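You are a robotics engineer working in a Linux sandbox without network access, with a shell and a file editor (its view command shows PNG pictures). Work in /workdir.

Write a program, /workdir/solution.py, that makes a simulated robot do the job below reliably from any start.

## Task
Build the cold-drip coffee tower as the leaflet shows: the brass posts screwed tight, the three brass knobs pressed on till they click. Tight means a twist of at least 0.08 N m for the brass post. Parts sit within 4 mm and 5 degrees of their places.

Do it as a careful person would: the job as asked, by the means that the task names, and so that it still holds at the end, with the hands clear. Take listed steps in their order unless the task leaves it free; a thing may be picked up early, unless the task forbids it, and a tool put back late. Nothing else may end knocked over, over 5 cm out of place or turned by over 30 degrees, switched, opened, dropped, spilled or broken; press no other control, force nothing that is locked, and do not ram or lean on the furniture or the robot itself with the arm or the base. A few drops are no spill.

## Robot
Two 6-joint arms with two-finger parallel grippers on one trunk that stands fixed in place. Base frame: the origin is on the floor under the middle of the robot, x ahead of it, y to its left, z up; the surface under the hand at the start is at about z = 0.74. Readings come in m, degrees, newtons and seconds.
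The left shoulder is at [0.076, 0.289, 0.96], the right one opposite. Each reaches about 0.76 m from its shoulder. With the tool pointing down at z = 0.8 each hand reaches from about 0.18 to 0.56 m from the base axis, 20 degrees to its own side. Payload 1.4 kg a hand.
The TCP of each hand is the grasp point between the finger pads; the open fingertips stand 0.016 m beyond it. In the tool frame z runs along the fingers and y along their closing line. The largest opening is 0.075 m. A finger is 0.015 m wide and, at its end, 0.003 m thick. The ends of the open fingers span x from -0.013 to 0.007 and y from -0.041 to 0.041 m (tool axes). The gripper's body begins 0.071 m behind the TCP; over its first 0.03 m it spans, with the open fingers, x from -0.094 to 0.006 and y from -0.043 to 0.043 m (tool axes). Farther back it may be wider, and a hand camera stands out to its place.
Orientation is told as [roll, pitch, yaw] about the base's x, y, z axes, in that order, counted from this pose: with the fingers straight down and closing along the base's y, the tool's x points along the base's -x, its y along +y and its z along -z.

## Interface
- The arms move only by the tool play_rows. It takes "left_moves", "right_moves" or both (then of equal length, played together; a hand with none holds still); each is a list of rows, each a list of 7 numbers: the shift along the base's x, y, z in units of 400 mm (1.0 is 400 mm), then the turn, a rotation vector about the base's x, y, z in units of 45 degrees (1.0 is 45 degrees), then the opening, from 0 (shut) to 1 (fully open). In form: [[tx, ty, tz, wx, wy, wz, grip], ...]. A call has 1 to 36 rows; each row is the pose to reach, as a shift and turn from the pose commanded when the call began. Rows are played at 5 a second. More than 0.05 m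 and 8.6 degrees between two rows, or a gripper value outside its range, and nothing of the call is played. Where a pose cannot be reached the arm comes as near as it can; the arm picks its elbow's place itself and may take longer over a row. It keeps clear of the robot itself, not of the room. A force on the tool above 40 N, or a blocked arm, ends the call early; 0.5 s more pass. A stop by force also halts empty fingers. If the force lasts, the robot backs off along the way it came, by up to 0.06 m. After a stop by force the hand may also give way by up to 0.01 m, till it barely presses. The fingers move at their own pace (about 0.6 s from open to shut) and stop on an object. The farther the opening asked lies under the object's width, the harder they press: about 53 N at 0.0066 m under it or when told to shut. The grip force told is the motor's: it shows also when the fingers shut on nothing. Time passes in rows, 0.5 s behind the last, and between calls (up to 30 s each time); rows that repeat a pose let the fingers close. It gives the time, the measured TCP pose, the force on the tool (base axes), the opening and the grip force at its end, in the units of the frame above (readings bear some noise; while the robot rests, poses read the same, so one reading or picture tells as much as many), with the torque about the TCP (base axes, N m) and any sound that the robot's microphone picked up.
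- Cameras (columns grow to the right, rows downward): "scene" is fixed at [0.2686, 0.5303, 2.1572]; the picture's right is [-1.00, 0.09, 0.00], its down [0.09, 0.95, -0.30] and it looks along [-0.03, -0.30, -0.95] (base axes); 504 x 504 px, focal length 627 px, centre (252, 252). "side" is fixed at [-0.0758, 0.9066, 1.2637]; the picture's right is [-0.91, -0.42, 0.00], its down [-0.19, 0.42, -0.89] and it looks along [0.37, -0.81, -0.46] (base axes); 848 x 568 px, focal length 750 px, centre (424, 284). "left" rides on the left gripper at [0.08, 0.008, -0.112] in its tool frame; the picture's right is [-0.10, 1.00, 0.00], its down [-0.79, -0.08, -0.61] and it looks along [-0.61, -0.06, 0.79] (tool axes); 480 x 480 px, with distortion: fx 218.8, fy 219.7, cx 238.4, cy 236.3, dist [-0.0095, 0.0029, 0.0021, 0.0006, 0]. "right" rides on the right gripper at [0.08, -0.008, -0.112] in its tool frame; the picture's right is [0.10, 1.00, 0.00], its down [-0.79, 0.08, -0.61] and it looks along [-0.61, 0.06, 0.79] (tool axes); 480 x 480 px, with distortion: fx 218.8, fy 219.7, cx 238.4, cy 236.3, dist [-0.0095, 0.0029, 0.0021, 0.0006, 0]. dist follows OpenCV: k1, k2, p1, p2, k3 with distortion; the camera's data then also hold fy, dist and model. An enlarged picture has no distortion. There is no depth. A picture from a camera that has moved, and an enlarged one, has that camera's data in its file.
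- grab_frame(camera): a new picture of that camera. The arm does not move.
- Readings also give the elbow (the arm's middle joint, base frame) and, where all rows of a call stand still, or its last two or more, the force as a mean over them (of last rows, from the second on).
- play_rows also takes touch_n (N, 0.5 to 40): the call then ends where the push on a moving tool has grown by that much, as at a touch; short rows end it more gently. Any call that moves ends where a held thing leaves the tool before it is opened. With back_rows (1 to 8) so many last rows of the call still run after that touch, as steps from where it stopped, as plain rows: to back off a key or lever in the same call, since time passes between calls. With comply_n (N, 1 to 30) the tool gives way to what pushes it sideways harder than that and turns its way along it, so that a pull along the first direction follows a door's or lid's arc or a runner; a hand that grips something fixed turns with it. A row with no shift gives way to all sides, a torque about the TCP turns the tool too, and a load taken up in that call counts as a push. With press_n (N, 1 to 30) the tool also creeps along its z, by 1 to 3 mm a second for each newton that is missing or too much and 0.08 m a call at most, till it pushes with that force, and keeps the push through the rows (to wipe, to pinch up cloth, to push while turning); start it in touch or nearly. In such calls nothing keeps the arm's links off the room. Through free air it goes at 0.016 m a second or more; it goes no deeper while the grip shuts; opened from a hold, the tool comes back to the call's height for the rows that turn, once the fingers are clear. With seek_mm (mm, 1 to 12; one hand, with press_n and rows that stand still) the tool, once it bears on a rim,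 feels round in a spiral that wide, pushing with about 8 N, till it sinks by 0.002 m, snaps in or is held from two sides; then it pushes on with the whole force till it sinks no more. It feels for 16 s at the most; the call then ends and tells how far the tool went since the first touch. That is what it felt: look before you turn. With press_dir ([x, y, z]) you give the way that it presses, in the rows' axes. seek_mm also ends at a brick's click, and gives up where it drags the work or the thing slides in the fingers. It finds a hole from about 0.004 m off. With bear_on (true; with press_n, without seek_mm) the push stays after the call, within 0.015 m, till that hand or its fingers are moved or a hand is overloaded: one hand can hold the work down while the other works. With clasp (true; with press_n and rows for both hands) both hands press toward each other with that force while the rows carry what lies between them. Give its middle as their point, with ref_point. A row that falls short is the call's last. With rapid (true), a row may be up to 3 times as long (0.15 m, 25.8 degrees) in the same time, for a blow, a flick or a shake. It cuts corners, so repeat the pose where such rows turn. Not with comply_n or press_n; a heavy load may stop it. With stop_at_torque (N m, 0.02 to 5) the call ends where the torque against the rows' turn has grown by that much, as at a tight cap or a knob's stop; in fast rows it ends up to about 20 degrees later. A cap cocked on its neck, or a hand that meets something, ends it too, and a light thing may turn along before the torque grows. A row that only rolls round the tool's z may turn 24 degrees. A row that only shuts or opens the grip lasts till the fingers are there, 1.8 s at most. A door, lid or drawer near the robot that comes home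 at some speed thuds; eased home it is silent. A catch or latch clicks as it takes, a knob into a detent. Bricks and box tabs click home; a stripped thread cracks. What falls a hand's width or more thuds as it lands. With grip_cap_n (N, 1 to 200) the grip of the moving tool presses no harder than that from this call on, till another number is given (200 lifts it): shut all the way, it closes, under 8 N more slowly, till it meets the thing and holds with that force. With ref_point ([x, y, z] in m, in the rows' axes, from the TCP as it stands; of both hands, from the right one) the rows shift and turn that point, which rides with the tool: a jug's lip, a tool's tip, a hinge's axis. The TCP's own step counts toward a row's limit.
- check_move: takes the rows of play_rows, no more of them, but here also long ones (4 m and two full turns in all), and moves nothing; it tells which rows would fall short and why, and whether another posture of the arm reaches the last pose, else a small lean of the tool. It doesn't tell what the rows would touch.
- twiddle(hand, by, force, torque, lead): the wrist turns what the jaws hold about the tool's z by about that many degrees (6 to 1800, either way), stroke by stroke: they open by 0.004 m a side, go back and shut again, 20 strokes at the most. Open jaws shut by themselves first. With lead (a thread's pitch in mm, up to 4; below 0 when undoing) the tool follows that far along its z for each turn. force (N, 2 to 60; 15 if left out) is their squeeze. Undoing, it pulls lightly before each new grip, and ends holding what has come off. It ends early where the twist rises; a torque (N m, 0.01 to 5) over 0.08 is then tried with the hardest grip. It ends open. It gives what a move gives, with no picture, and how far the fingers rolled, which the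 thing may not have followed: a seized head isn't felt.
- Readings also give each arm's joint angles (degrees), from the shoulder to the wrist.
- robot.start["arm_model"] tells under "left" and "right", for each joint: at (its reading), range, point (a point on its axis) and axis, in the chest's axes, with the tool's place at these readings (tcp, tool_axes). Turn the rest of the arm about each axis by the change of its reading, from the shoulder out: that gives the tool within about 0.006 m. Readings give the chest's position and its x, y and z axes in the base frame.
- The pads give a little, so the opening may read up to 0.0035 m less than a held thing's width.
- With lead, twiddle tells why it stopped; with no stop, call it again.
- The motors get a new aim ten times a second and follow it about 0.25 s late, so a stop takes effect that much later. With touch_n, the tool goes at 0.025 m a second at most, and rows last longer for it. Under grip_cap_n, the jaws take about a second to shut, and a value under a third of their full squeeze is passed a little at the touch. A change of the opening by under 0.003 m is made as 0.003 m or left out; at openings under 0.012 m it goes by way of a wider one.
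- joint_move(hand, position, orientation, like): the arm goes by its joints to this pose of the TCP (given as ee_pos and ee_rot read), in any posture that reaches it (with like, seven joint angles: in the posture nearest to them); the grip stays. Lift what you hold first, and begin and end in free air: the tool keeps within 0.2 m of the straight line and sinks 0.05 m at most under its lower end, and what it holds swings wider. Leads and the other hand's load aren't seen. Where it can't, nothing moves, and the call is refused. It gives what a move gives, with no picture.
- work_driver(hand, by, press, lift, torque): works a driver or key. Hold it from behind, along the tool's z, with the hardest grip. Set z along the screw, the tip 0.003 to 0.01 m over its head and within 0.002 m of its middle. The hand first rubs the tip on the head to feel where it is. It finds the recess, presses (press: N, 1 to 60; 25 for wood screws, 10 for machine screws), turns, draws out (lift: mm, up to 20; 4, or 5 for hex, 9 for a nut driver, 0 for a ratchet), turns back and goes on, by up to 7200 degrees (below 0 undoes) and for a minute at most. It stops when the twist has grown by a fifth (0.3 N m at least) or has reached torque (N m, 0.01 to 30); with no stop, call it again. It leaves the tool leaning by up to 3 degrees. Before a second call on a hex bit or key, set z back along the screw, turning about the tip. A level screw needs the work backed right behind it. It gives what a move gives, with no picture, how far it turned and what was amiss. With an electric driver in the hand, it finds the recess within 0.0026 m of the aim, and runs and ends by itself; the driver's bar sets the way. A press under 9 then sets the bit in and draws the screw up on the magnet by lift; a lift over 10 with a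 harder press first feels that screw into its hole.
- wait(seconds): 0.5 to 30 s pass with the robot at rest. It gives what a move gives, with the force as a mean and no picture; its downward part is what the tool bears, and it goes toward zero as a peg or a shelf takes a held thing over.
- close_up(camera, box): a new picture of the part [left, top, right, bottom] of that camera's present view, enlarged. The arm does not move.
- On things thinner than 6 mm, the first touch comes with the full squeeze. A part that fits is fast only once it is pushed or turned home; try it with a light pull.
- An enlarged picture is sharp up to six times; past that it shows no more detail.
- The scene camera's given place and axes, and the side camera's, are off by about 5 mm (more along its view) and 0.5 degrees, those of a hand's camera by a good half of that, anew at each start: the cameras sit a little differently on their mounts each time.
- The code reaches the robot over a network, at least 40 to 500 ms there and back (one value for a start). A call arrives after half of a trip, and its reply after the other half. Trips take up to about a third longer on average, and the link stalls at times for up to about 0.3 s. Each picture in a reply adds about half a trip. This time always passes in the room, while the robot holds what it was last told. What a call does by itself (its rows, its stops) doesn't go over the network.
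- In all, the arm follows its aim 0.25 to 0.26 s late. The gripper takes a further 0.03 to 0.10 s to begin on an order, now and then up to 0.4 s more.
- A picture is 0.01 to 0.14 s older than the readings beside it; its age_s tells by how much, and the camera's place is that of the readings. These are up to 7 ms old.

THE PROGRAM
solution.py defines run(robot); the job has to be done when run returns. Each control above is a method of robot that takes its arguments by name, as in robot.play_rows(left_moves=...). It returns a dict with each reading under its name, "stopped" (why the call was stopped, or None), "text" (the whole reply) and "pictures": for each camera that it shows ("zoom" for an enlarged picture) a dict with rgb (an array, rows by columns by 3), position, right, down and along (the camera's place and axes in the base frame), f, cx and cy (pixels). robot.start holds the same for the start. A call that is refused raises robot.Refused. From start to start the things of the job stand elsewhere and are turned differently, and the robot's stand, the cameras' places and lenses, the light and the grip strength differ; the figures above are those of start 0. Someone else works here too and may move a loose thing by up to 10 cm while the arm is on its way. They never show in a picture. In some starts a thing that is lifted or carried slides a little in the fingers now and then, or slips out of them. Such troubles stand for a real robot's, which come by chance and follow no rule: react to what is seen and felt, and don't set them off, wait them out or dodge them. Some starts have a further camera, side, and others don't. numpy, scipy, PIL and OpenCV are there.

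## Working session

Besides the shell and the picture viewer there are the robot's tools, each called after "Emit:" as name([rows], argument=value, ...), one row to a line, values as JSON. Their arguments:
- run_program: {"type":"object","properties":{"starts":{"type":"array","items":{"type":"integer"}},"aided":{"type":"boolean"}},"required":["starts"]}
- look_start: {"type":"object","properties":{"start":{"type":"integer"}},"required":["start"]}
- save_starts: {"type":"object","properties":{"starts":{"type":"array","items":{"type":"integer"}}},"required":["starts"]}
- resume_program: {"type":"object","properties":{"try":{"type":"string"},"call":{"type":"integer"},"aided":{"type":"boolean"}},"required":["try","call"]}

Start 0 reads:
time: 0.0
left_ee_pos: [0.3232, 0.0879, 0.9618]
left_ee_rot: [0.1, -0.6, -0.3]
left_wrist_force: [-0.4, 0.1, -0.5]
left_moment: [-0.01, 0.0, 0.0]
left_width: 0.0749
left_grip_force: 0.0
left_joint angles: [34.9, 22.1, 0.0, 82.1, 75.3, 90.5, 34.5]
left_elbow: [0.158, 0.232, 1.205]
right_ee_pos: [0.396, -0.2993, 0.961]
right_ee_rot: [-0.4, -0.1, 0.7]
right_wrist_force: [-1.6, -0.6, 0.1]
right_moment: [-0.01, -0.02, -0.01]
right_width: 0.0749
right_grip_force: 0.0
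right_joint angles: [0.4, 24.0, 0.0, 79.7, 76.2, 90.4, -0.3]
right_elbow: [0.187, -0.2989, 1.201]
chest position: [0.0, 0.0, 0.96]
chest axes: [[1.0, 0.0, 0.0], [0.0, 1.0, 0.0], [0.0, 0.0, 1.0]]
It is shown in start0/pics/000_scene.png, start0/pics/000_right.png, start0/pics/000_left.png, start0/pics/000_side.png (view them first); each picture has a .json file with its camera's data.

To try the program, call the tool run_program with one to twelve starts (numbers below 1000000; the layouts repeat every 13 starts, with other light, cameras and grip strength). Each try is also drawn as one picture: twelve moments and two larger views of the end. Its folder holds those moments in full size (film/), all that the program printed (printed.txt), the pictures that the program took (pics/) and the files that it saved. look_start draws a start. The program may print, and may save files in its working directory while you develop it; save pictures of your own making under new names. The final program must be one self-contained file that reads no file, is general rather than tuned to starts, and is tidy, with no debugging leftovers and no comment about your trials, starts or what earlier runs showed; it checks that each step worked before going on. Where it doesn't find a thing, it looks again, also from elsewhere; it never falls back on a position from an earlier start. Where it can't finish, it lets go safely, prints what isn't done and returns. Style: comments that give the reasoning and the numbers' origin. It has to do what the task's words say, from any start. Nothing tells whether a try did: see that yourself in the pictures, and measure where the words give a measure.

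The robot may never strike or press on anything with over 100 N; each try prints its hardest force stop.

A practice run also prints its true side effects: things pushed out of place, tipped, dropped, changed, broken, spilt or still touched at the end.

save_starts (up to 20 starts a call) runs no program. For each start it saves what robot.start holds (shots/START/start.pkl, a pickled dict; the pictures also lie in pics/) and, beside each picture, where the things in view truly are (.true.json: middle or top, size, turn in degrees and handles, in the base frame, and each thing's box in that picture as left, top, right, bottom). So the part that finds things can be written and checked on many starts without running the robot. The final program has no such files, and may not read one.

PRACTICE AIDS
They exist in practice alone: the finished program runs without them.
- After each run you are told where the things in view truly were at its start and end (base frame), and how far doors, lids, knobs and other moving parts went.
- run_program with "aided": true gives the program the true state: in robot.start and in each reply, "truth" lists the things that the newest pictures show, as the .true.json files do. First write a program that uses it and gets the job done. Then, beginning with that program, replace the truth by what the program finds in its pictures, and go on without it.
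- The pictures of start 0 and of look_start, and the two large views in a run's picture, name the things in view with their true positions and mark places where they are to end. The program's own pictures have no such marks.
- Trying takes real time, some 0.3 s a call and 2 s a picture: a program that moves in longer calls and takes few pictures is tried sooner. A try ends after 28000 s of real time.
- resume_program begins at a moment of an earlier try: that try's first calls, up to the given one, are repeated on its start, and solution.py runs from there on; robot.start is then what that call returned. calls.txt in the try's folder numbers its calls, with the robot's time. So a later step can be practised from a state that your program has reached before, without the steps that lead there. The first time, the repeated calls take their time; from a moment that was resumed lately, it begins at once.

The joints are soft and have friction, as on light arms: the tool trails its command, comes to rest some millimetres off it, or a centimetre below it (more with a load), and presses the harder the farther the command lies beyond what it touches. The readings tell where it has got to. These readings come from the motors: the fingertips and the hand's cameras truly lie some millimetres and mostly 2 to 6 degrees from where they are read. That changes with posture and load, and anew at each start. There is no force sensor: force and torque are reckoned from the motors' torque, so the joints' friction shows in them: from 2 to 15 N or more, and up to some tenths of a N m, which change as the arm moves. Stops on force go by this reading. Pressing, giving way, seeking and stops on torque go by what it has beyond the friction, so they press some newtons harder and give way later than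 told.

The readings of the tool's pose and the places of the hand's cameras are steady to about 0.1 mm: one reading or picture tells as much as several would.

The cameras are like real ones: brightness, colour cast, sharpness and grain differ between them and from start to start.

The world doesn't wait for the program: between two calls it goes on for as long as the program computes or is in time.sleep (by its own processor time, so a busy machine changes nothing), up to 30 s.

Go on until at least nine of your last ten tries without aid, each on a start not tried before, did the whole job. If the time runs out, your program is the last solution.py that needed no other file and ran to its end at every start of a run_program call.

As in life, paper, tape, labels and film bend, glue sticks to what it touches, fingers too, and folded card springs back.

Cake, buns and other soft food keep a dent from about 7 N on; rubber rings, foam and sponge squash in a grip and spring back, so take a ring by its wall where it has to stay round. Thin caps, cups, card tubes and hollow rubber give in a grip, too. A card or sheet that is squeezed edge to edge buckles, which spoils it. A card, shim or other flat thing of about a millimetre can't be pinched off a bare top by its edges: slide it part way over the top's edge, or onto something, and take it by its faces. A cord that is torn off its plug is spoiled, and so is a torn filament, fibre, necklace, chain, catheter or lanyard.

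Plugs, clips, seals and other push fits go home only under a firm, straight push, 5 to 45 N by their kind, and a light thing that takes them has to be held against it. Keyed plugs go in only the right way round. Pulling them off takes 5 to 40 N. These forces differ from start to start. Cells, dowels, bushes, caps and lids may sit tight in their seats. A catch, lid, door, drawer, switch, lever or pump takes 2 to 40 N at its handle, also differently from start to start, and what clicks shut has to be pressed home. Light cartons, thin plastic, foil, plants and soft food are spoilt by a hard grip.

```bash
cd /workdir; ls -laR . | head -50; for f in start0/pics/*.json; do echo $f; cat $f; echo; done; nproc; free -g; python3 -c "import cv2,scipy,numpy;print(cv2.__version__,scipy.__version__,numpy.__version__)"; python3 --version; pip list 2>/dev/null
```

```text
.:
total 16
drwxr-xr-x  4 agent agent 4096 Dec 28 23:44 .
drwxr-xr-x 22 root  root  4096 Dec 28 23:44 ..
drwxr-xr-x  2 agent agent 4096 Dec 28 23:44 pics
drwxr-xr-x  3 agent agent 4096 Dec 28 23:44 start0

./pics:
total 8
drwxr-xr-x 2 agent agent 4096 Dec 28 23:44 .
drwxr-xr-x 4 agent agent 4096 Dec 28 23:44 ..

./start0:
total 12
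drwxr-xr-x 3 agent agent 4096 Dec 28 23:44 .
drwxr-xr-x 4 agent agent 4096 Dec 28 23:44 ..
drwxr-xr-x 2 agent agent 4096 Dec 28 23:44 pics

./start0/pics:
total 1796
drwxr-xr-x 2 agent agent   4096 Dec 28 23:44 .
drwxr-xr-x 3 agent agent   4096 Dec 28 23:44 ..
-rw-r--r-- 1 agent agent    277 Jan  1  1970 000_left.json
-rw-r--r-- 1 agent agent 324308 Jan  1  1970 000_left.png
-rw-r--r-- 1 agent agent    275 Jan  1  1970 000_right.json
-rw-r--r-- 1 agent agent 313341 Jan  1  1970 000_right.png
-rw-r--r-- 1 agent agent    197 Jan  1  1970 000_scene.json
-rw-r--r-- 1 agent agent 433674 Jan  1  1970 000_scene.png
-rw-r--r-- 1 agent agent    200 Jan  1  1970 000_side.json
-rw-r--r-- 1 agent agent 734691 Jan  1  1970 000_side.png
start0/pics/000_left.json
{"position": [0.2415, 0.0968, 1.0729], "right": [0.1033, 0.9946, 0.0037], "down": [0.7793, -0.0832, 0.6212], "along": [0.6182, -0.0613, -0.7837], "f": 218.8, "cx": 238.4, "cy": 236.3, "fy": 219.7, "dist": [-0.0095, 0.0029, 0.0021, 0.0006, 0], "model": "radial", "age_s": 0.026}
start0/pics/000_right.json
{"position": [0.3151, -0.3072, 1.0723], "right": [-0.1089, 0.994, -0.0063], "down": [0.7848, 0.09, 0.6133], "along": [0.6102, 0.0618, -0.7898], "f": 218.8, "cx": 238.4, "cy": 236.3, "fy": 219.7, "dist": [-0.0095, 0.0029, 0.0021, 0.0006, 0], "model": "radial", "age_s": 0.042}
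start0/pics/000_scene.json
{"position": [0.2686, 0.5303, 2.1572], "right": [-0.9959, 0.0908, 0.0], "down": [0.0866, 0.9499, -0.3002], "along": [-0.0273, -0.299, -0.9539], "f": 627.3, "cx": 252.0, "cy": 252.0, "age_s": 0.057}
start0/pics/000_side.json
{"position": [-0.0758, 0.9066, 1.2637], "right": [-0.9096, -0.4155, 0.0], "down": [-0.1907, 0.4176, -0.8884], "along": [0.3691, -0.8081, -0.4591], "f": 750.1, "cx": 424.0, "cy": 284.0, "age_s": 0.099}
2
               total        used        free      shared  buff/cache   available
Mem:               3           0           3           0           0           3
Swap:              0           0           0
4.12.0 1.16.1 2.3.5
Python 3.13.15
```

View /workdir/start0/pics/000_scene.png

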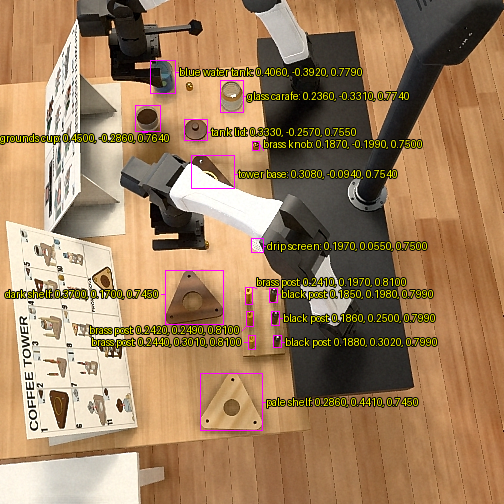

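View /workdir/start0/pics/000_right.png

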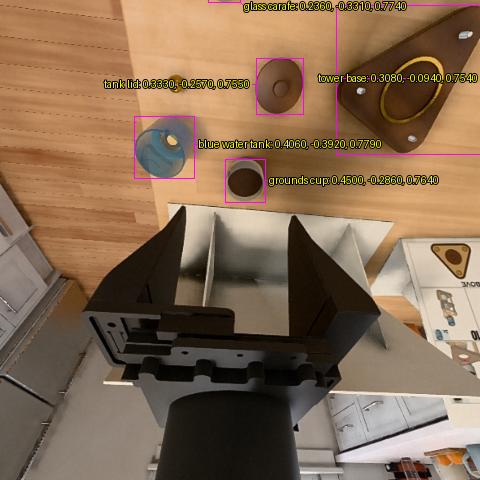

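View /workdir/start0/pics/000_left.png

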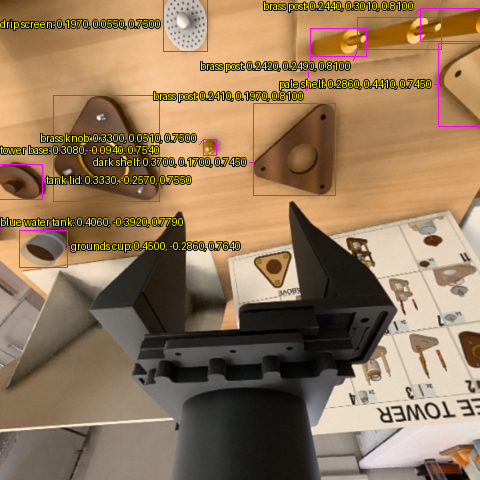

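View /workdir/start0/pics/000_side.png

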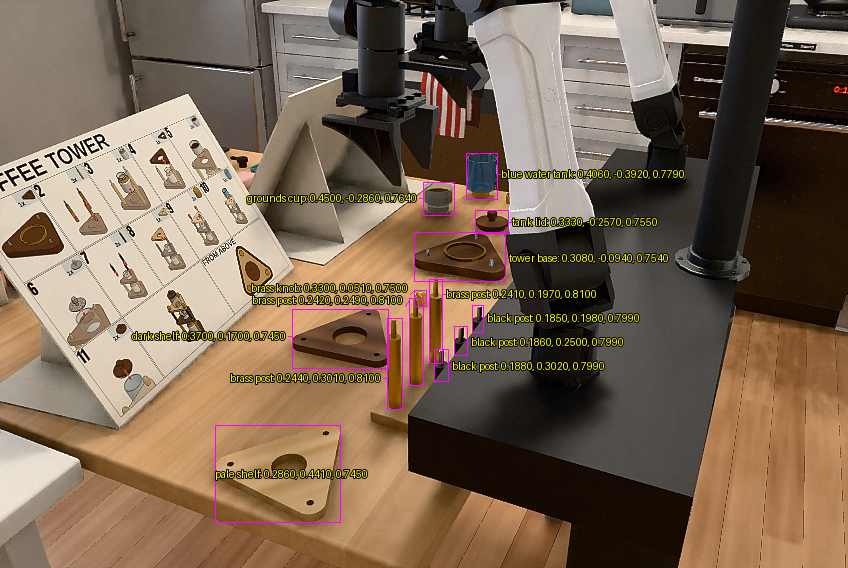

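Emit:
save_starts(starts=[0,1,2,3,4,5,6,7,8,9,10,11,12])

```text
shots/0: start.pkl, pics/000_scene.true.json, pics/000_right.true.json, pics/000_left.true.json, pics/000_side.true.json
shots/1: start.pkl, pics/000_scene.true.json, pics/000_right.true.json, pics/000_left.true.json, pics/000_side.true.json
shots/2: start.pkl, pics/000_scene.true.json, pics/000_right.true.json, pics/000_left.true.json, pics/000_side.true.json
shots/3: start.pkl, pics/000_scene.true.json, pics/000_right.true.json, pics/000_left.true.json, pics/000_side.true.json
shots/4: start.pkl, pics/000_scene.true.json, pics/000_right.true.json, pics/000_left.true.json, pics/000_side.true.json
shots/5: start.pkl, pics/000_scene.true.json, pics/000_right.true.json, pics/000_left.true.json, pics/000_side.true.json
shots/6: start.pkl, pics/000_scene.true.json, pics/000_right.true.json, pics/000_left.true.json, pics/000_side.true.json
shots/7: start.pkl, pics/000_scene.true.json, pics/000_right.true.json, pics/000_left.true.json, pics/000_side.true.json
shots/8: start.pkl, pics/000_scene.true.json, pics/000_right.true.json, pics/000_left.true.json, pics/000_side.true.json
shots/9: start.pkl, pics/000_scene.true.json, pics/000_right.true.json, pics/000_left.true.json, pics/000_side.true.json
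shots/10: start.pkl, pics/000_scene.true.json, pics/000_right.true.json, pics/000_left.true.json, pics/000_side.true.json
shots/11: start.pkl, pics/000_scene.true.json, pics/000_right.true.json, pics/000_left.true.json, pics/000_side.true.json
shots/12: start.pkl, pics/000_scene.true.json, pics/000_right.true.json, pics/000_left.true.json, pics/000_side.true.json
```

```bash
cd /workdir; ls shots/0 shots/0/pics; cat shots/0/pics/000_scene.true.json; echo; python3 -c "
import pickle
s=pickle.load(open('shots/0/start.pkl','rb'))
for k,v in s.items():
    if k=='pictures':
        for c,p in v.items(): print(c,{a:(b if a!='rgb' else b.shape) for a,b in p.items()})
    else: print(k,':',v)
"
```

```text
shots/0:
pics
start.pkl

shots/0/pics:
000_left.json
000_left.png
000_left.true.json
000_right.json
000_right.png
000_right.true.json
000_scene.json
000_scene.png
000_scene.true.json
000_side.json
000_side.png
000_side.true.json
{"time_s": 0.0, "things": [{"name": "tower base", "centre": [0.308, -0.094, 0.754], "size": [0.148, 0.134, 0.029], "yaw": 64.0, "tilt": 0, "foot_top_z": [0.74, 0.769], "box": [191, 155, 234, 188]}, {"name": "black post", "centre": [0.188, 0.302, 0.799], "size": [0.015, 0.015, 0.09], "yaw": -92.0, "tilt": 0, "foot_top_z": [0.754, 0.844], "box": [273, 335, 281, 347]}, {"name": "black post", "centre": [0.186, 0.25, 0.799], "size": [0.015, 0.015, 0.09], "yaw": -92.0, "tilt": 0, "foot_top_z": [0.754, 0.844], "box": [271, 311, 279, 325]}, {"name": "black post", "centre": [0.185, 0.198, 0.799], "size": [0.015, 0.015, 0.09], "yaw": -92.0, "tilt": 0, "foot_top_z": [0.754, 0.844], "box": [269, 288, 277, 302]}, {"name": "dark shelf", "centre": [0.37, 0.17, 0.745], "size": [0.134, 0.12, 0.01], "yaw": -176.0, "tilt": 0, "foot_top_z": [0.74, 0.75], "box": [165, 270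, 223, 324]}, {"name": "pale shelf", "centre": [0.286, 0.441, 0.745], "size": [0.134, 0.12, 0.01], "yaw": 53.0, "tilt": 0, "foot_top_z": [0.74, 0.75], "box": [200, 373, 262, 430]}, {"name": "glass carafe", "centre": [0.236, -0.331, 0.774], "size": [0.058, 0.058, 0.069], "yaw": 2.0, "tilt": 0, "foot_top_z": [0.74, 0.809], "box": [220, 80, 243, 112]}, {"name": "grounds cup", "centre": [0.45, -0.286, 0.764], "size": [0.056, 0.056, 0.048], "yaw": -176.0, "tilt": 0, "foot_top_z": [0.74, 0.788], "box": [135, 105, 160, 131]}, {"name": "drip screen", "centre": [0.197, 0.055, 0.75], "size": [0.048, 0.048, 0.021], "yaw": 93.0, "tilt": 0, "foot_top_z": [0.74, 0.761], "box": [251, 238, 263, 252]}, {"name": "blue water tank", "centre": [0.406, -0.392, 0.779], "size": [0.058, 0.058, 0.078], "yaw": -61.0, "tilt": 0, "foot_top_z": [0.74, 0.818], "box": [150, 60, 175, 93]}, {"name": "tank lid", "centre": [0.333, -0.257, 0.755], "size": [0.058, 0.058, 0.03], "yaw": -114.0, "tilt": 0, "foot_top_z": [0.74, 0.77], "box": [184, 119, 207, 140]}, {"name": "brass post", "centre": [0.244, 0.301, 0.81], "size": [0.015, 0.015, 0.112], "yaw": -92.0, "tilt": 0, "foot_top_z": [0.754, 0.866], "box": [248, 335, 255, 349]}, {"name": "brass knob", "centre": [0.33, 0.051, 0.75], "size": [0.018, 0.018, 0.02], "yaw": 123.0, "tilt": 0, "foot_top_z": [0.74, 0.76]}, {"name": "brass post", "centre": [0.242, 0.249, 0.81], "size": [0.015, 0.015, 0.112], "yaw": -92.0, "tilt": 0, "foot_top_z": [0.754, 0.866], "box": [246, 311, 253, 326]}, {"name": "brass knob", "centre": [0.187, -0.199, 0.75], "size": [0.018, 0.018, 0.02], "yaw": -114.0, "tilt": 0, "foot_top_z": [0.74, 0.76], "box": [252, 141, 259, 150]}, {"name": "brass post", "centre": [0.241, 0.197, 0.81], "size": [0.015, 0.015, 0.112], "yaw": -92.0, "tilt": 0, "foot_top_z":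 [0.754, 0.866], "box": [245, 287, 252, 304]}]}
stopped : None
text : time: 0.0
left_ee_pos: [0.3232, 0.0879, 0.9618]
left_ee_rot: [0.1, -0.6, -0.3]
left_wrist_force: [-0.4, 0.1, -0.5]
left_moment: [-0.01, 0.0, 0.0]
left_width: 0.0749
left_grip_force: 0.0
left_joint angles: [34.9, 22.1, 0.0, 82.1, 75.3, 90.5, 34.5]
left_elbow: [0.158, 0.232, 1.205]
right_ee_pos: [0.396, -0.2993, 0.961]
right_ee_rot: [-0.4, -0.1, 0.7]
right_wrist_force: [-1.6, -0.6, 0.1]
right_moment: [-0.01, -0.02, -0.01]
right_width: 0.0749
right_grip_force: 0.0
right_joint angles: [0.4, 24.0, 0.0, 79.7, 76.2, 90.4, -0.3]
right_elbow: [0.187, -0.2989, 1.201]
chest position: [0.0, 0.0, 0.96]
chest axes: [[1.0, 0.0, 0.0], [0.0, 1.0, 0.0], [0.0, 0.0, 1.0]]
time : 0.0
left_ee_pos : [0.3232, 0.0879, 0.9618]
left_ee_rot : [0.1, -0.6, -0.3]
left_wrist_force : [-0.4, 0.1, -0.5]
left_moment : [-0.01, 0.0, 0.0]
left_width : 0.0749
left_grip_force : 0.0
left_joint angles : [34.9, 22.1, 0.0, 82.1, 75.3, 90.5, 34.5]
left_elbow : [0.158, 0.232, 1.205]
right_ee_pos : [0.396, -0.2993, 0.961]
right_ee_rot : [-0.4, -0.1, 0.7]
right_wrist_force : [-1.6, -0.6, 0.1]
right_moment : [-0.01, -0.02, -0.01]
right_width : 0.0749
right_grip_force : 0.0
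right_joint angles : [0.4, 24.0, 0.0, 79.7, 76.2, 90.4, -0.3]
right_elbow : [0.187, -0.2989, 1.201]
chest position : [0.0, 0.0, 0.96]
chest axes : [[1.0, 0.0, 0.0], [0.0, 1.0, 0.0], [0.0, 0.0, 1.0]]
scene {'position': array([0.2686, 0.5303, 2.1572]), 'right': array([-0.9959,  0.0908,  0.    ]), 'down': array([ 0.0866,  0.9499, -0.3002]), 'along': array([-0.0273, -0.299 , -0.9539]), 'f': 627.3, 'cx': 252.0, 'cy': 252.0, 'age_s': 0.057, 'rgb': (504, 504, 3)}
right {'position': array([ 0.3151, -0.3072,  1.0723]), 'right': array([-0.1089,  0.994 , -0.0063]), 'down': array([0.7848, 0.09  , 0.6133]), 'along': array([ 0.6102,  0.0618, -0.7898]), 'f': 218.8, 'cx': 238.4, 'cy': 236.3, 'fy': 219.7, 'dist': array([-0.0095,  0.0029,  0.0021,  0.0006,  0.    ]), 'model': 'radial', 'age_s': 0.042, 'rgb': (480, 480, 3)}
left {'position': array([0.2415, 0.0968, 1.0729]), 'right': array([0.1033, 0.9946, 0.0037]), 'down': array([ 0.7793, -0.0832,  0.6212]), 'along': array([ 0.6182, -0.0613, -0.7837]), 'f': 218.8, 'cx': 238.4, 'cy': 236.3, 'fy': 219.7, 'dist': array([-0.0095,  0.0029,  0.0021,  0.0006,  0.    ]), 'model': 'radial', 'age_s': 0.026, 'rgb': (480, 480, 3)}
side {'position': array([-0.0758,  0.9066,  1.2637]), 'right': array([-0.9096, -0.4155,  0.    ]), 'down': array([-0.1907,  0.4176, -0.8884]), 'along': array([ 0.3691, -0.8081, -0.4591]), 'f': 750.1, 'cx': 424.0, 'cy': 284.0, 'age_s': 0.099, 'rgb': (568, 848, 3)}
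arm_model : {'left': {'at': [34.87, 22.08, 0.0, 82.14, 75.32, 90.46, 34.52], 'range': [[-148.0, 173.0], [-88.0, 118.0], [0.0, 0.0], [2.0, 175.0], [-88.0, 88.0], [2.0, 178.0], [-118.0, 118.0]], 'point': [[0.06, 0.3, -0.0409], [0.0764, 0.2885, 0.0], [0.0764, 0.2885, 0.0], [0.1578, 0.2318, 0.2446], [0.3648, 0.0876, 0.2426], [0.3977, 0.0647, 0.1689], [0.3657, 0.0874, 0.1333]], 'axis': [[0.0, 0.0, -1.0], [0.5717, 0.8204, 0.0], [0.0, 0.0, 0.0], [0.5717, 0.8204, 0.0], [0.5717, 0.8204, 0.0], [0.8204, -0.5717, 0.008], [-0.0111, -0.0019, 0.9999]], 'slides': [False, False, False, False, False, False, False], 'tcp': [0.3231, 0.0879, 0.0018], 'tool_axes': [[-0.9999, 0.0061, -0.0111], [0.006, 1.0, 0.002], [0.0111, 0.0019, -0.9999]]}, 'right': {'at': [0.37, 24.0, 0.0, 79.72, 76.19, 90.4, -0.29], 'range': [[-148.0, 173.0], [-88.0, 118.0], [0.0, 0.0], [2.0, 175.0], [-88.0, 88.0], [2.0, 178.0], [-118.0, 118.0]], 'point': [[0.06, -0.3, -0.0409], [0.08, -0.2998, 0.0], [0.08, -0.2998, 0.0], [0.1874, -0.2992, 0.2412], [0.4396, -0.2975, 0.2413], [0.4792, -0.2973, 0.1674], [0.4398, -0.2978, 0.132]], 'axis': [[0.0, 0.0, 1.0], [-0.0064, 1.0, 0.0], [0.0, 0.0, 0.0], [-0.0064, 1.0, 0.0], [-0.0064, 1.0, 0.0], [-1.0, -0.0064, -0.0014], [0.0015, -0.0069, -1.0]], 'slides': [False, False, False, False, False, False, False], 'tcp': [0.396, -0.2992, 0.001], 'tool_axes': [[-0.9999, -0.0115, -0.0014], [-0.0115, 0.9999, -0.0069], [0.0015, -0.0069, -1.0]]}}
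```

```bash
cd /workdir; python3 -c "
import pickle,numpy as np,cv2
ims=[]
for i in range(13):
    s=pickle.load(open(f'shots/{i}/start.pkl','rb'))
    im=s['pictures']['scene']['rgb'][:,:,::-1].copy()
    cv2.putText(im,str(i),(5,25),0,1,(0,0,255),2)
    ims.append(im); print(i,list(s['pictures']),s['left_ee_pos'],s['right_ee_pos'],s['pictures']['scene']['position'],s['pictures']['scene']['f'])
ims+= [ims[0]*0]*5
for k in range(3):
    cv2.imwrite(f'pics/scenes{k}.png',np.vstack([np.hstack(ims[k*6+r*3:k*6+r*3+3]) for r in range(2)]))
"
```

```text
0 ['scene', 'right', 'left', 'side'] [0.3232, 0.0879, 0.9618] [0.396, -0.2993, 0.961] [0.2686 0.5303 2.1572] 627.3
1 ['scene', 'right', 'left', 'side'] [0.3052, 0.1374, 0.9614] [0.3177, -0.1024, 0.9828] [ 0.6867 -0.0884  1.8504] 500.5
2 ['scene', 'right', 'left', 'side'] [0.2696, 0.0506, 0.9623] [0.3467, -0.1868, 0.9613] [0.6878 0.0866 1.8367] 541.0
3 ['scene', 'right', 'left', 'side'] [0.2498, 0.4792, 0.9589] [0.3047, -0.129, 1.0083] [0.2608 0.3057 1.8516] 442.9
4 ['scene', 'right', 'left', 'side'] [0.2909, 0.4203, 0.9909] [0.2293, -0.5032, 0.9626] [ 0.1156 -0.0369  1.8574] 433.0
5 ['scene', 'right', 'left', 'side'] [0.2994, 0.4046, 0.9601] [0.3146, -0.2376, 0.9875] [ 0.1272 -0.3522  2.1457] 573.3
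6 ['scene', 'right', 'left', 'side'] [0.2837, 0.4331, 1.0057] [0.3253, -0.2223, 0.9613] [0.0555 0.1986 1.8412] 487.5
7 ['scene', 'right', 'left', 'side'] [0.2727, 0.0229, 0.9621] [0.3379, -0.2876, 0.9616] [0.4614 0.3179 2.1739] 685.3
8 ['scene', 'right', 'left', 'side'] [0.2608, 0.4653, 0.9606] [0.2651, -0.4595, 0.9596] [0.1793 0.0291 1.8686] 395.8
9 ['scene', 'right', 'left', 'side'] [0.323, 0.092, 0.9606] [0.2894, -0.1648, 1.0207] [ 0.5855 -0.1836  1.8384] 535.3
10 ['scene', 'right', 'left', 'side'] [0.2991, 0.1427, 1.0116] [0.3234, -0.0852, 0.9617] [ 0.2956 -0.0133  1.865 ] 547.7
11 ['scene', 'right', 'left', 'side'] [0.2197, 0.5033, 1.0095] [0.3231, -0.0846, 0.9608] [ 0.1223 -0.0736  2.1867] 628.2
12 ['scene', 'right', 'left', 'side'] [0.2982, 0.4028, 0.9578] [0.2728, -0.1922, 1.0218] [0.0074 0.3351 2.1305] 692.4
```

View /workdir/pics/scenes0.png

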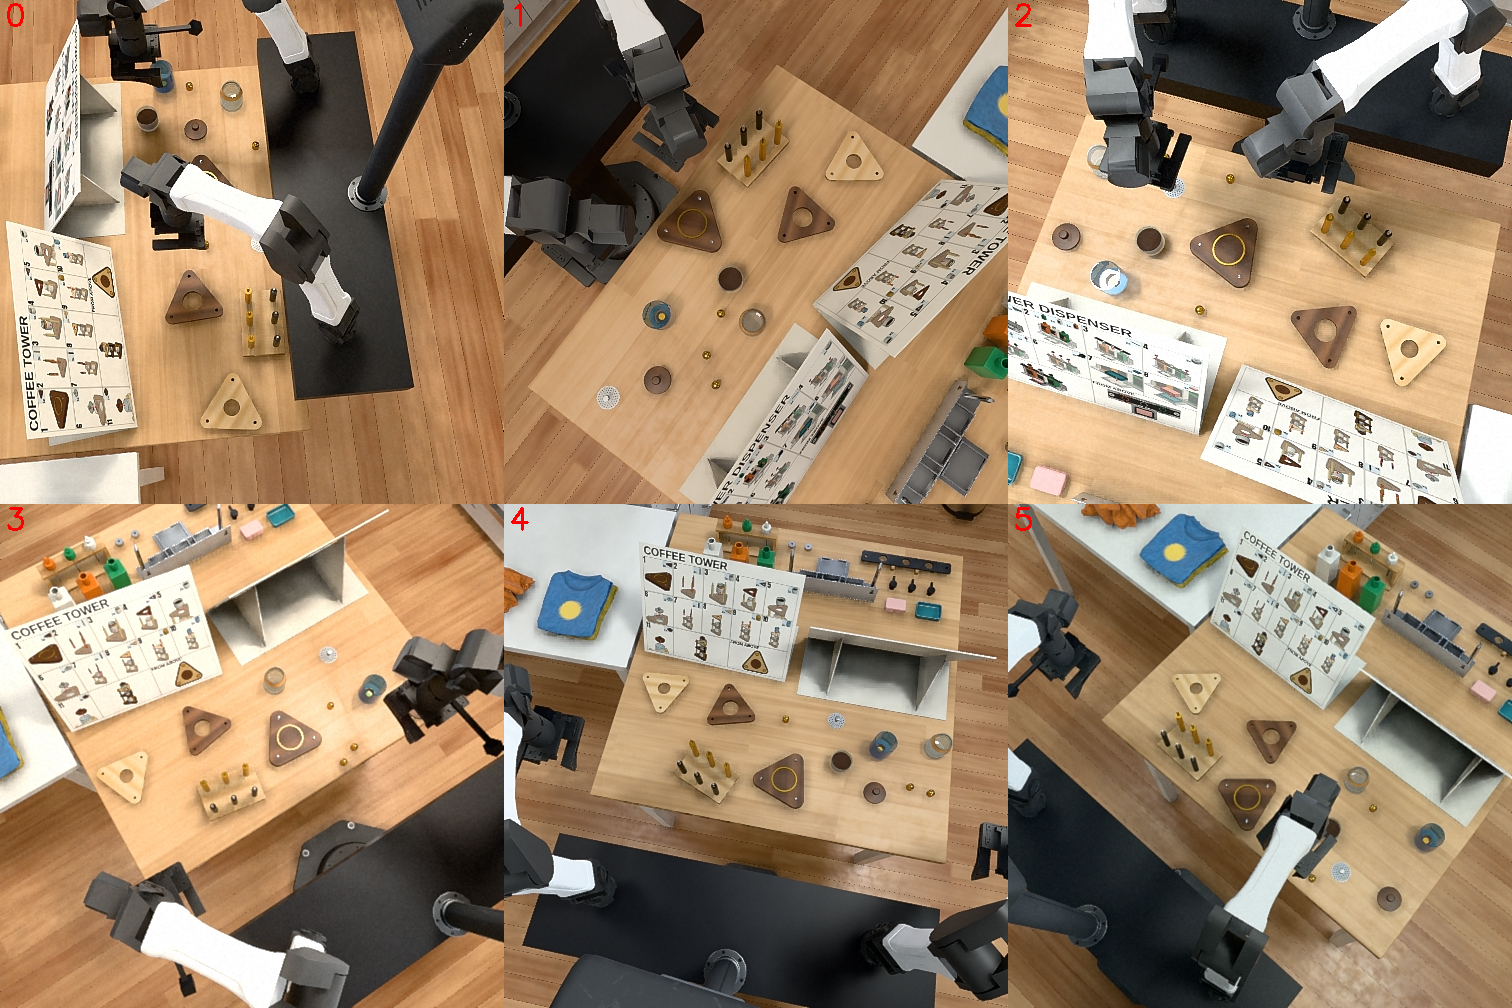

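View /workdir/pics/scenes1.png

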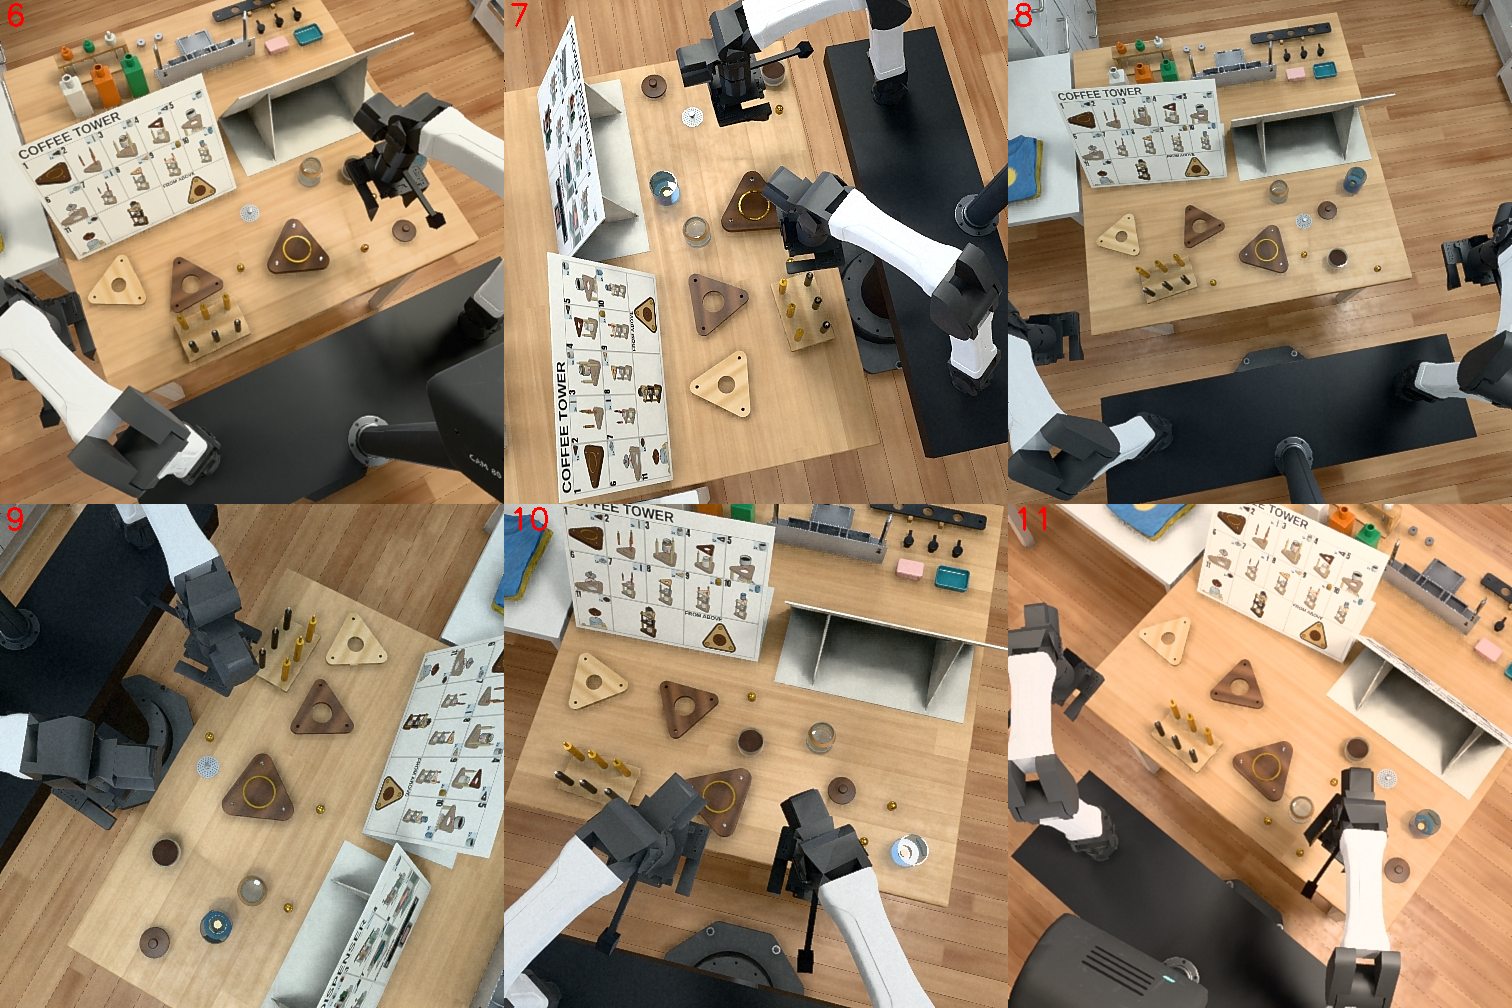

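```bash
cd /workdir; python3 -c "
import json,glob
for i in range(13):
    th={}
    for f in glob.glob(f'shots/{i}/pics/*.true.json'):
        for t in json.load(open(f))['things']:
            th[(t['name'],tuple(t['centre']))]=t
    print(i,' | '.join(f\"{k[0].replace('brass ','br').replace('black ','bk')} {k[1][0]:.2f},{k[1][1]:.2f}\"+(f\" y{t['yaw']:.0f}\" if 'shelf' in k[0] or 'base' in k[0] else '') for k,t in sorted(th.items())), 'z',min(t['foot_top_z'][0] for t in th.values()))
    if i<13: print('   ',{k[0]:t['size'] for k,t in sorted(th.items())} if i<3 else '')
"
```

```text
0 bkpost 0.18,0.20 | bkpost 0.19,0.25 | bkpost 0.19,0.30 | blue water tank 0.41,-0.39 | brknob 0.19,-0.20 | brknob 0.33,0.05 | brpost 0.24,0.20 | brpost 0.24,0.25 | brpost 0.24,0.30 | dark shelf 0.37,0.17 y-176 | drip screen 0.20,0.06 | glass carafe 0.24,-0.33 | grounds cup 0.45,-0.29 | pale shelf 0.29,0.44 y53 | tank lid 0.33,-0.26 | tower base 0.31,-0.09 y64 z 0.74
    {'black post': [0.015, 0.015, 0.09], 'blue water tank': [0.058, 0.058, 0.078], 'brass knob': [0.018, 0.018, 0.02], 'brass post': [0.015, 0.015, 0.112], 'dark shelf': [0.134, 0.12, 0.01], 'drip screen': [0.048, 0.048, 0.021], 'glass carafe': [0.058, 0.058, 0.069], 'grounds cup': [0.056, 0.056, 0.048], 'pale shelf': [0.134, 0.12, 0.01], 'tank lid': [0.058, 0.058, 0.03], 'tower base': [0.148, 0.134, 0.029]}
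1 bkpost 0.38,0.23 | bkpost 0.39,0.28 | bkpost 0.39,0.33 | blue water tank 0.48,-0.15 | brknob 0.58,-0.07 | brknob 0.66,-0.20 | brpost 0.44,0.22 | brpost 0.45,0.27 | brpost 0.45,0.32 | dark shelf 0.61,0.22 y-69 | drip screen 0.49,-0.35 | glass carafe 0.65,-0.05 | grounds cup 0.55,-0.00 | pale shelf 0.64,0.39 y-84 | tank lid 0.55,-0.26 | tower base 0.40,0.07 y22 z 0.74
    {'black post': [0.015, 0.015, 0.09], 'blue water tank': [0.058, 0.058, 0.078], 'brass knob': [0.018, 0.018, 0.02], 'brass post': [0.015, 0.015, 0.112], 'dark shelf': [0.134, 0.12, 0.01], 'drip screen': [0.048, 0.048, 0.021], 'glass carafe': [0.058, 0.058, 0.069], 'grounds cup': [0.056, 0.056, 0.048], 'pale shelf': [0.134, 0.12, 0.01], 'tank lid': [0.058, 0.058, 0.03], 'tower base': [0.148, 0.134, 0.029]}
2 bkpost 0.30,0.16 | bkpost 0.32,0.21 | bkpost 0.35,0.25 | blue water tank 0.57,-0.25 | brknob 0.29,-0.09 | brknob 0.58,-0.07 | brpost 0.35,0.14 | brpost 0.38,0.18 | brpost 0.40,0.23 | dark shelf 0.55,0.18 y171 | drip screen 0.34,-0.20 | glass carafe 0.34,-0.35 | grounds cup 0.48,-0.20 | pale shelf 0.53,0.35 y148 | tank lid 0.51,-0.38 | tower base 0.43,-0.04 y67 z 0.74
    {'black post': [0.015, 0.015, 0.09], 'blue water tank': [0.058, 0.058, 0.078], 'brass knob': [0.018, 0.018, 0.02], 'brass post': [0.015, 0.015, 0.112], 'dark shelf': [0.134, 0.12, 0.01], 'drip screen': [0.048, 0.048, 0.021], 'glass carafe': [0.058, 0.058, 0.069], 'grounds cup': [0.056, 0.056, 0.048], 'pale shelf': [0.134, 0.12, 0.01], 'tank lid': [0.058, 0.058, 0.03], 'tower base': [0.148, 0.134, 0.029]}
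3 bkpost 0.40,0.21 | bkpost 0.41,0.26 | bkpost 0.42,0.32 | blue water tank 0.47,-0.18 | brknob 0.35,-0.02 | brknob 0.50,-0.08 | brpost 0.46,0.20 | brpost 0.47,0.25 | brpost 0.48,0.30 | dark shelf 0.64,0.24 y-80 | drip screen 0.62,-0.16 | glass carafe 0.63,0.01 | grounds cup 0.49,-0.32 | pale shelf 0.62,0.45 y-157 | tank lid 0.37,-0.27 | tower base 0.49,0.06 y-94 z 0.74
    
4 bkpost 0.34,0.12 | bkpost 0.36,0.16 | bkpost 0.39,0.21 | blue water tank 0.54,-0.29 | brknob 0.45,-0.44 | brknob 0.59,-0.03 | brpost 0.40,0.09 | brpost 0.42,0.14 | brpost 0.44,0.19 | dark shelf 0.60,0.13 y-74 | drip screen 0.61,-0.17 | glass carafe 0.58,-0.44 | grounds cup 0.48,-0.19 | pale shelf 0.60,0.33 y95 | tank lid 0.42,-0.29 | tower base 0.41,-0.04 y9 z 0.74
    
5 bkpost 0.39,0.10 | bkpost 0.39,0.15 | bkpost 0.39,0.20 | blue water tank 0.62,-0.46 | brknob 0.37,-0.30 | brknob 0.61,-0.31 | brpost 0.45,0.10 | brpost 0.45,0.15 | brpost 0.45,0.20 | dark shelf 0.60,0.01 y-111 | drip screen 0.43,-0.34 | glass carafe 0.63,-0.23 | grounds cup 0.48,-0.26 | pale shelf 0.58,0.26 y-108 | tank lid 0.45,-0.47 | tower base 0.41,-0.06 y131 z 0.74
    
6 bkpost 0.27,0.24 | bkpost 0.27,0.19 | bkpost 0.27,0.14 | blue water tank 0.46,-0.41 | brknob 0.40,0.07 | brknob 0.43,-0.30 | brpost 0.32,0.24 | brpost 0.32,0.19 | brpost 0.33,0.14 | dark shelf 0.43,0.19 y-84 | drip screen 0.53,-0.01 | glass carafe 0.55,-0.19 | grounds cup 0.52,-0.29 | pale shelf 0.48,0.36 y4 | tank lid 0.33,-0.33 | tower base 0.38,-0.08 y131 z 0.74
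    
7 bkpost 0.29,0.15 | bkpost 0.30,0.10 | bkpost 0.30,0.05 | blue water tank 0.56,-0.21 | brknob 0.33,-0.01 | brknob 0.35,-0.36 | brpost 0.35,0.15 | brpost 0.35,0.10 | brpost 0.36,0.05 | dark shelf 0.49,0.04 y89 | drip screen 0.47,-0.39 | glass carafe 0.51,-0.11 | grounds cup 0.27,-0.44 | pale shelf 0.51,0.23 y23 | tank lid 0.55,-0.48 | tower base 0.38,-0.16 y173 z 0.74
    
8 bkpost 0.41,0.31 | bkpost 0.42,0.26 | bkpost 0.43,0.20 | blue water tank 0.64,-0.33 | brknob 0.42,0.13 | brknob 0.45,-0.14 | brpost 0.47,0.32 | brpost 0.48,0.26 | brpost 0.48,0.21 | dark shelf 0.61,0.15 y-69 | drip screen 0.56,-0.16 | glass carafe 0.65,-0.10 | grounds cup 0.42,-0.23 | pale shelf 0.62,0.38 y-116 | tank lid 0.57,-0.24 | tower base 0.48,-0.02 y4 z 0.74
    
9 bkpost 0.40,0.20 | bkpost 0.40,0.25 | bkpost 0.40,0.30 | blue water tank 0.57,-0.31 | brknob 0.37,0.01 | brknob 0.65,-0.01 | brpost 0.45,0.20 | brpost 0.45,0.25 | brpost 0.46,0.30 | dark shelf 0.57,0.17 y-91 | drip screen 0.40,-0.05 | glass carafe 0.60,-0.22 | grounds cup 0.42,-0.24 | pale shelf 0.57,0.34 y-89 | tank lid 0.48,-0.40 | tower base 0.54,-0.05 y-98 z 0.74
    
10 bkpost 0.44,0.31 | bkpost 0.44,0.36 | bkpost 0.45,0.41 | blue water tank 0.46,-0.28 | brknob 0.47,-0.20 | brknob 0.55,-0.24 | brpost 0.49,0.30 | brpost 0.50,0.36 | brpost 0.50,0.41 | dark shelf 0.67,0.22 y-153 | drip screen 0.46,-0.09 | glass carafe 0.66,-0.07 | grounds cup 0.61,0.07 | pale shelf 0.66,0.44 y66 | tank lid 0.56,-0.14 | tower base 0.49,0.12 y-5 z 0.74
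    
11 bkpost 0.34,0.29 | bkpost 0.34,0.35 | bkpost 0.34,0.40 | blue water tank 0.54,-0.21 | brknob 0.32,-0.03 | brknob 0.34,0.07 | brpost 0.40,0.29 | brpost 0.40,0.34 | brpost 0.40,0.40 | dark shelf 0.56,0.34 y-63 | drip screen 0.59,-0.09 | glass carafe 0.40,0.02 | grounds cup 0.59,0.01 | pale shelf 0.53,0.57 y27 | tank lid 0.43,-0.23 | tower base 0.45,0.15 y-95 z 0.74
    
12 bkpost 0.31,0.09 | bkpost 0.31,0.14 | bkpost 0.32,0.20 | blue water tank 0.33,-0.47 | brknob 0.52,-0.33 | brknob 0.59,-0.11 | brpost 0.36,0.09 | brpost 0.37,0.14 | brpost 0.37,0.19 | dark shelf 0.48,0.10 y99 | drip screen 0.56,-0.47 | glass carafe 0.42,-0.24 | grounds cup 0.54,-0.25 | pale shelf 0.51,0.26 y-171 | tank lid 0.37,-0.34 | tower base 0.44,-0.09 y-166 z 0.74
    
```

```bash
cd /workdir; cat > solution.py <<'EOF'
import numpy as np, cv2, pickle
def run(robot):
    s=robot.start
    print([a for a in dir(robot) if not a.startswith('__')])
    for i,(cam,box) in enumerate([('scene',[60,0,290,160]),('scene',[70,0,170,90]),('scene',[160,0,270,90]),('scene',[60,60,160,160]),('scene',[160,60,270,160]),('scene',[40,140,140,320]),('scene',[140,160,260,340]),('scene',[290,200,440,380])]):
        r=robot.close_up(camera=cam,box=box)
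        p=r['pictures']['zoom']
        print(r['text'], {k:v for k,v in p.items() if k!='rgb'},p['rgb'].shape)
EOF
```

```text
(no output)
```

Emit:
run_program(starts=[10], aided=true)

```text
start 10: the program ran to its end; ended at 2 s after 8 calls; force stops 0; side effects: none; picture: runs/002_start10/film.png
truly, at the start (base frame, m): tower base middle [0.489, 0.122, 0.754], turned -5.0 degrees; black post middle [0.446, 0.414, 0.799], turned -95.0 degrees; black post middle [0.441, 0.362, 0.799], turned -95.0 degrees; black post middle [0.436, 0.311, 0.799], turned -95.0 degrees; dark shelf middle [0.673, 0.218, 0.745], turned -153.0 degrees; pale shelf middle [0.659, 0.444, 0.745], turned 66.0 degrees; glass carafe middle [0.657, -0.07, 0.774], turned -90.0 degrees; grounds cup middle [0.613, 0.07, 0.764], turned 175.0 degrees; drip screen middle [0.463, -0.091, 0.75], turned 166.0 degrees; blue water tank middle [0.464, -0.283, 0.779], turned -40.0 degrees; tank lid middle [0.562, -0.137, 0.755], turned 156.0 degrees; brass post middle [0.502, 0.409, 0.81], turned -95.0 degrees; brass knob middle [0.554, -0.244, 0.75], turned 20.0 degrees; brass post middle [0.497, 0.357, 0.81], turned -95.0 degrees; brass knob middle [0.468, -0.2, 0.75], turned -42.0 degrees; brass post middle [0.492, 0.305, 0.81], turned -95.0 degrees
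truly, at the end (base frame, m): tower base middle [0.489, 0.122, 0.754], turned -5.0 degrees; black post middle [0.446, 0.414, 0.799], turned -95.0 degrees; black post middle [0.441, 0.362, 0.799], turned -95.0 degrees; black post middle [0.436, 0.311, 0.799], turned -95.0 degrees; dark shelf middle [0.673, 0.218, 0.745], turned -153.0 degrees; pale shelf middle [0.659, 0.444, 0.745], turned 66.0 degrees; glass carafe middle [0.657, -0.07, 0.774], turned -90.0 degrees; grounds cup middle [0.613, 0.07, 0.764], turned 175.0 degrees; drip screen middle [0.463, -0.091, 0.75], turned 166.0 degrees; blue water tank middle [0.464, -0.283, 0.779], turned -40.0 degrees; tank lid middle [0.562, -0.137, 0.755], turned 156.0 degrees; brass post middle [0.502, 0.409, 0.81], turned -95.0 degrees; brass knob middle [0.554, -0.244, 0.75], turned 20.0 degrees; brass post middle [0.497, 0.357, 0.81], turned -95.0 degrees; brass knob middle [0.468, -0.2, 0.75], turned -42.0 degrees; brass post middle [0.492, 0.305, 0.81], turned -95.0 degrees
['Refused', '_answer', '_n', 'start']
2.19 times; it has an f, cx and cy of its own {'position': array([ 0.2956, -0.0133,  1.865 ]), 'right': array([ 0.2282, -0.9736,  0.    ]), 'down': array([-0.9399, -0.2203, -0.2609]), 'along': array([ 0.2541,  0.0595, -0.9654]), 'f': 1200.2, 'cx': 420.7, 'cy': 552.2, 'age_s': 0.102} (504, 504, 3)
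5.04 times; it has an f, cx and cy of its own {'position': array([ 0.2956, -0.0133,  1.865 ]), 'right': array([ 0.2282, -0.9736,  0.    ]), 'down': array([-0.9399, -0.2203, -0.2609]), 'along': array([ 0.2541,  0.0595, -0.9654]), 'f': 2760.6, 'cx': 917.3, 'cy': 1270.1, 'age_s': 0.083} (504, 504, 3)
4.58 times; it has an f, cx and cy of its own {'position': array([ 0.2956, -0.0133,  1.865 ]), 'right': array([ 0.2282, -0.9736,  0.    ]), 'down': array([-0.9399, -0.2203, -0.2609]), 'along': array([ 0.2541,  0.0595, -0.9654]), 'f': 2509.6, 'cx': 421.5, 'cy': 1154.6, 'age_s': 0.084} (504, 504, 3)
5.04 times; it has an f, cx and cy of its own {'position': array([ 0.2956, -0.0133,  1.865 ]), 'right': array([ 0.2282, -0.9736,  0.    ]), 'down': array([-0.9399, -0.2203, -0.2609]), 'along': array([ 0.2541,  0.0595, -0.9654]), 'f': 2760.6, 'cx': 967.7, 'cy': 967.7, 'age_s': 0.074} (504, 504, 3)
4.58 times; it has an f, cx and cy of its own {'position': array([ 0.2956, -0.0133,  1.865 ]), 'right': array([ 0.2282, -0.9736,  0.    ]), 'down': array([-0.9399, -0.2203, -0.2609]), 'along': array([ 0.2541,  0.0595, -0.9654]), 'f': 2509.6, 'cx': 421.5, 'cy': 902.6, 'age_s': 0.121} (504, 504, 3)
2.80 times; it has an f, cx and cy of its own {'position': array([ 0.2956, -0.0133,  1.865 ]), 'right': array([ 0.2282, -0.9736,  0.    ]), 'down': array([-0.9399, -0.2203, -0.2609]), 'along': array([ 0.2541,  0.0595, -0.9654]), 'f': 1533.7, 'cx': 705.6, 'cy': 313.6, 'age_s': 0.102} (504, 504, 3)
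2.80 times; it has an f, cx and cy of its own {'position': array([ 0.2956, -0.0133,  1.865 ]), 'right': array([ 0.2282, -0.9736,  0.    ]), 'down': array([-0.9399, -0.2203, -0.2609]), 'along': array([ 0.2541,  0.0595, -0.9654]), 'f': 1533.7, 'cx': 397.6, 'cy': 257.6, 'age_s': 0.103} (504, 504, 3)
2.80 times; it has an f, cx and cy of its own {'position': array([ 0.2956, -0.0133,  1.865 ]), 'right': array([ 0.2282, -0.9736,  0.    ]), 'down': array([-0.9399, -0.2203, -0.2609]), 'along': array([ 0.2541,  0.0595, -0.9654]), 'f': 1533.7, 'cx': -64.4, 'cy': 145.6, 'age_s': 0.104} (504, 504, 3)
```

```bash
cd /workdir; ls -R runs/002_start10; cat runs/002_start10/calls.txt; python3 -c "
import cv2,numpy as np,glob
f=sorted(glob.glob('runs/002_start10/pics/*zoom.png'))
ims=[cv2.imread(x) for x in f]
cv2.imwrite('pics/a.png',cv2.resize(np.vstack([np.hstack(ims[1:3]),np.hstack(ims[3:5])]),None,fx=1.5,fy=1.5,interpolation=cv2.INTER_CUBIC))
cv2.imwrite('pics/b.png',np.vstack([np.hstack([ims[0],ims[5]]),np.hstack(ims[6:8])]))
"
```

```text
runs/002_start10:
calls.txt
film
film.png
pics
printed.txt
solution.py

runs/002_start10/film:
00_0s.png
01_0s.png
02_0s.png
03_0s.png
04_0s.png
05_0s.png
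06_2s.png
07_2s.png
08_2s.png
09_2s.png
10_2s.png
11_2s.png

runs/002_start10/pics:
000_left.json
000_left.png
000_right.json
000_right.png
000_scene.json
000_scene.png
000_side.json
000_side.png
001_zoom.json
001_zoom.png
002_zoom.json
002_zoom.png
003_zoom.json
003_zoom.png
004_zoom.json
004_zoom.png
005_zoom.json
005_zoom.png
006_zoom.json
006_zoom.png
007_zoom.json
007_zoom.png
008_zoom.json
008_zoom.png
1 0.1 s close_up
2 0.3 s close_up
3 0.5 s close_up
4 0.7 s close_up
5 0.9 s close_up
6 1.1 s close_up
7 1.2 s close_up
8 1.4 s close_up
```

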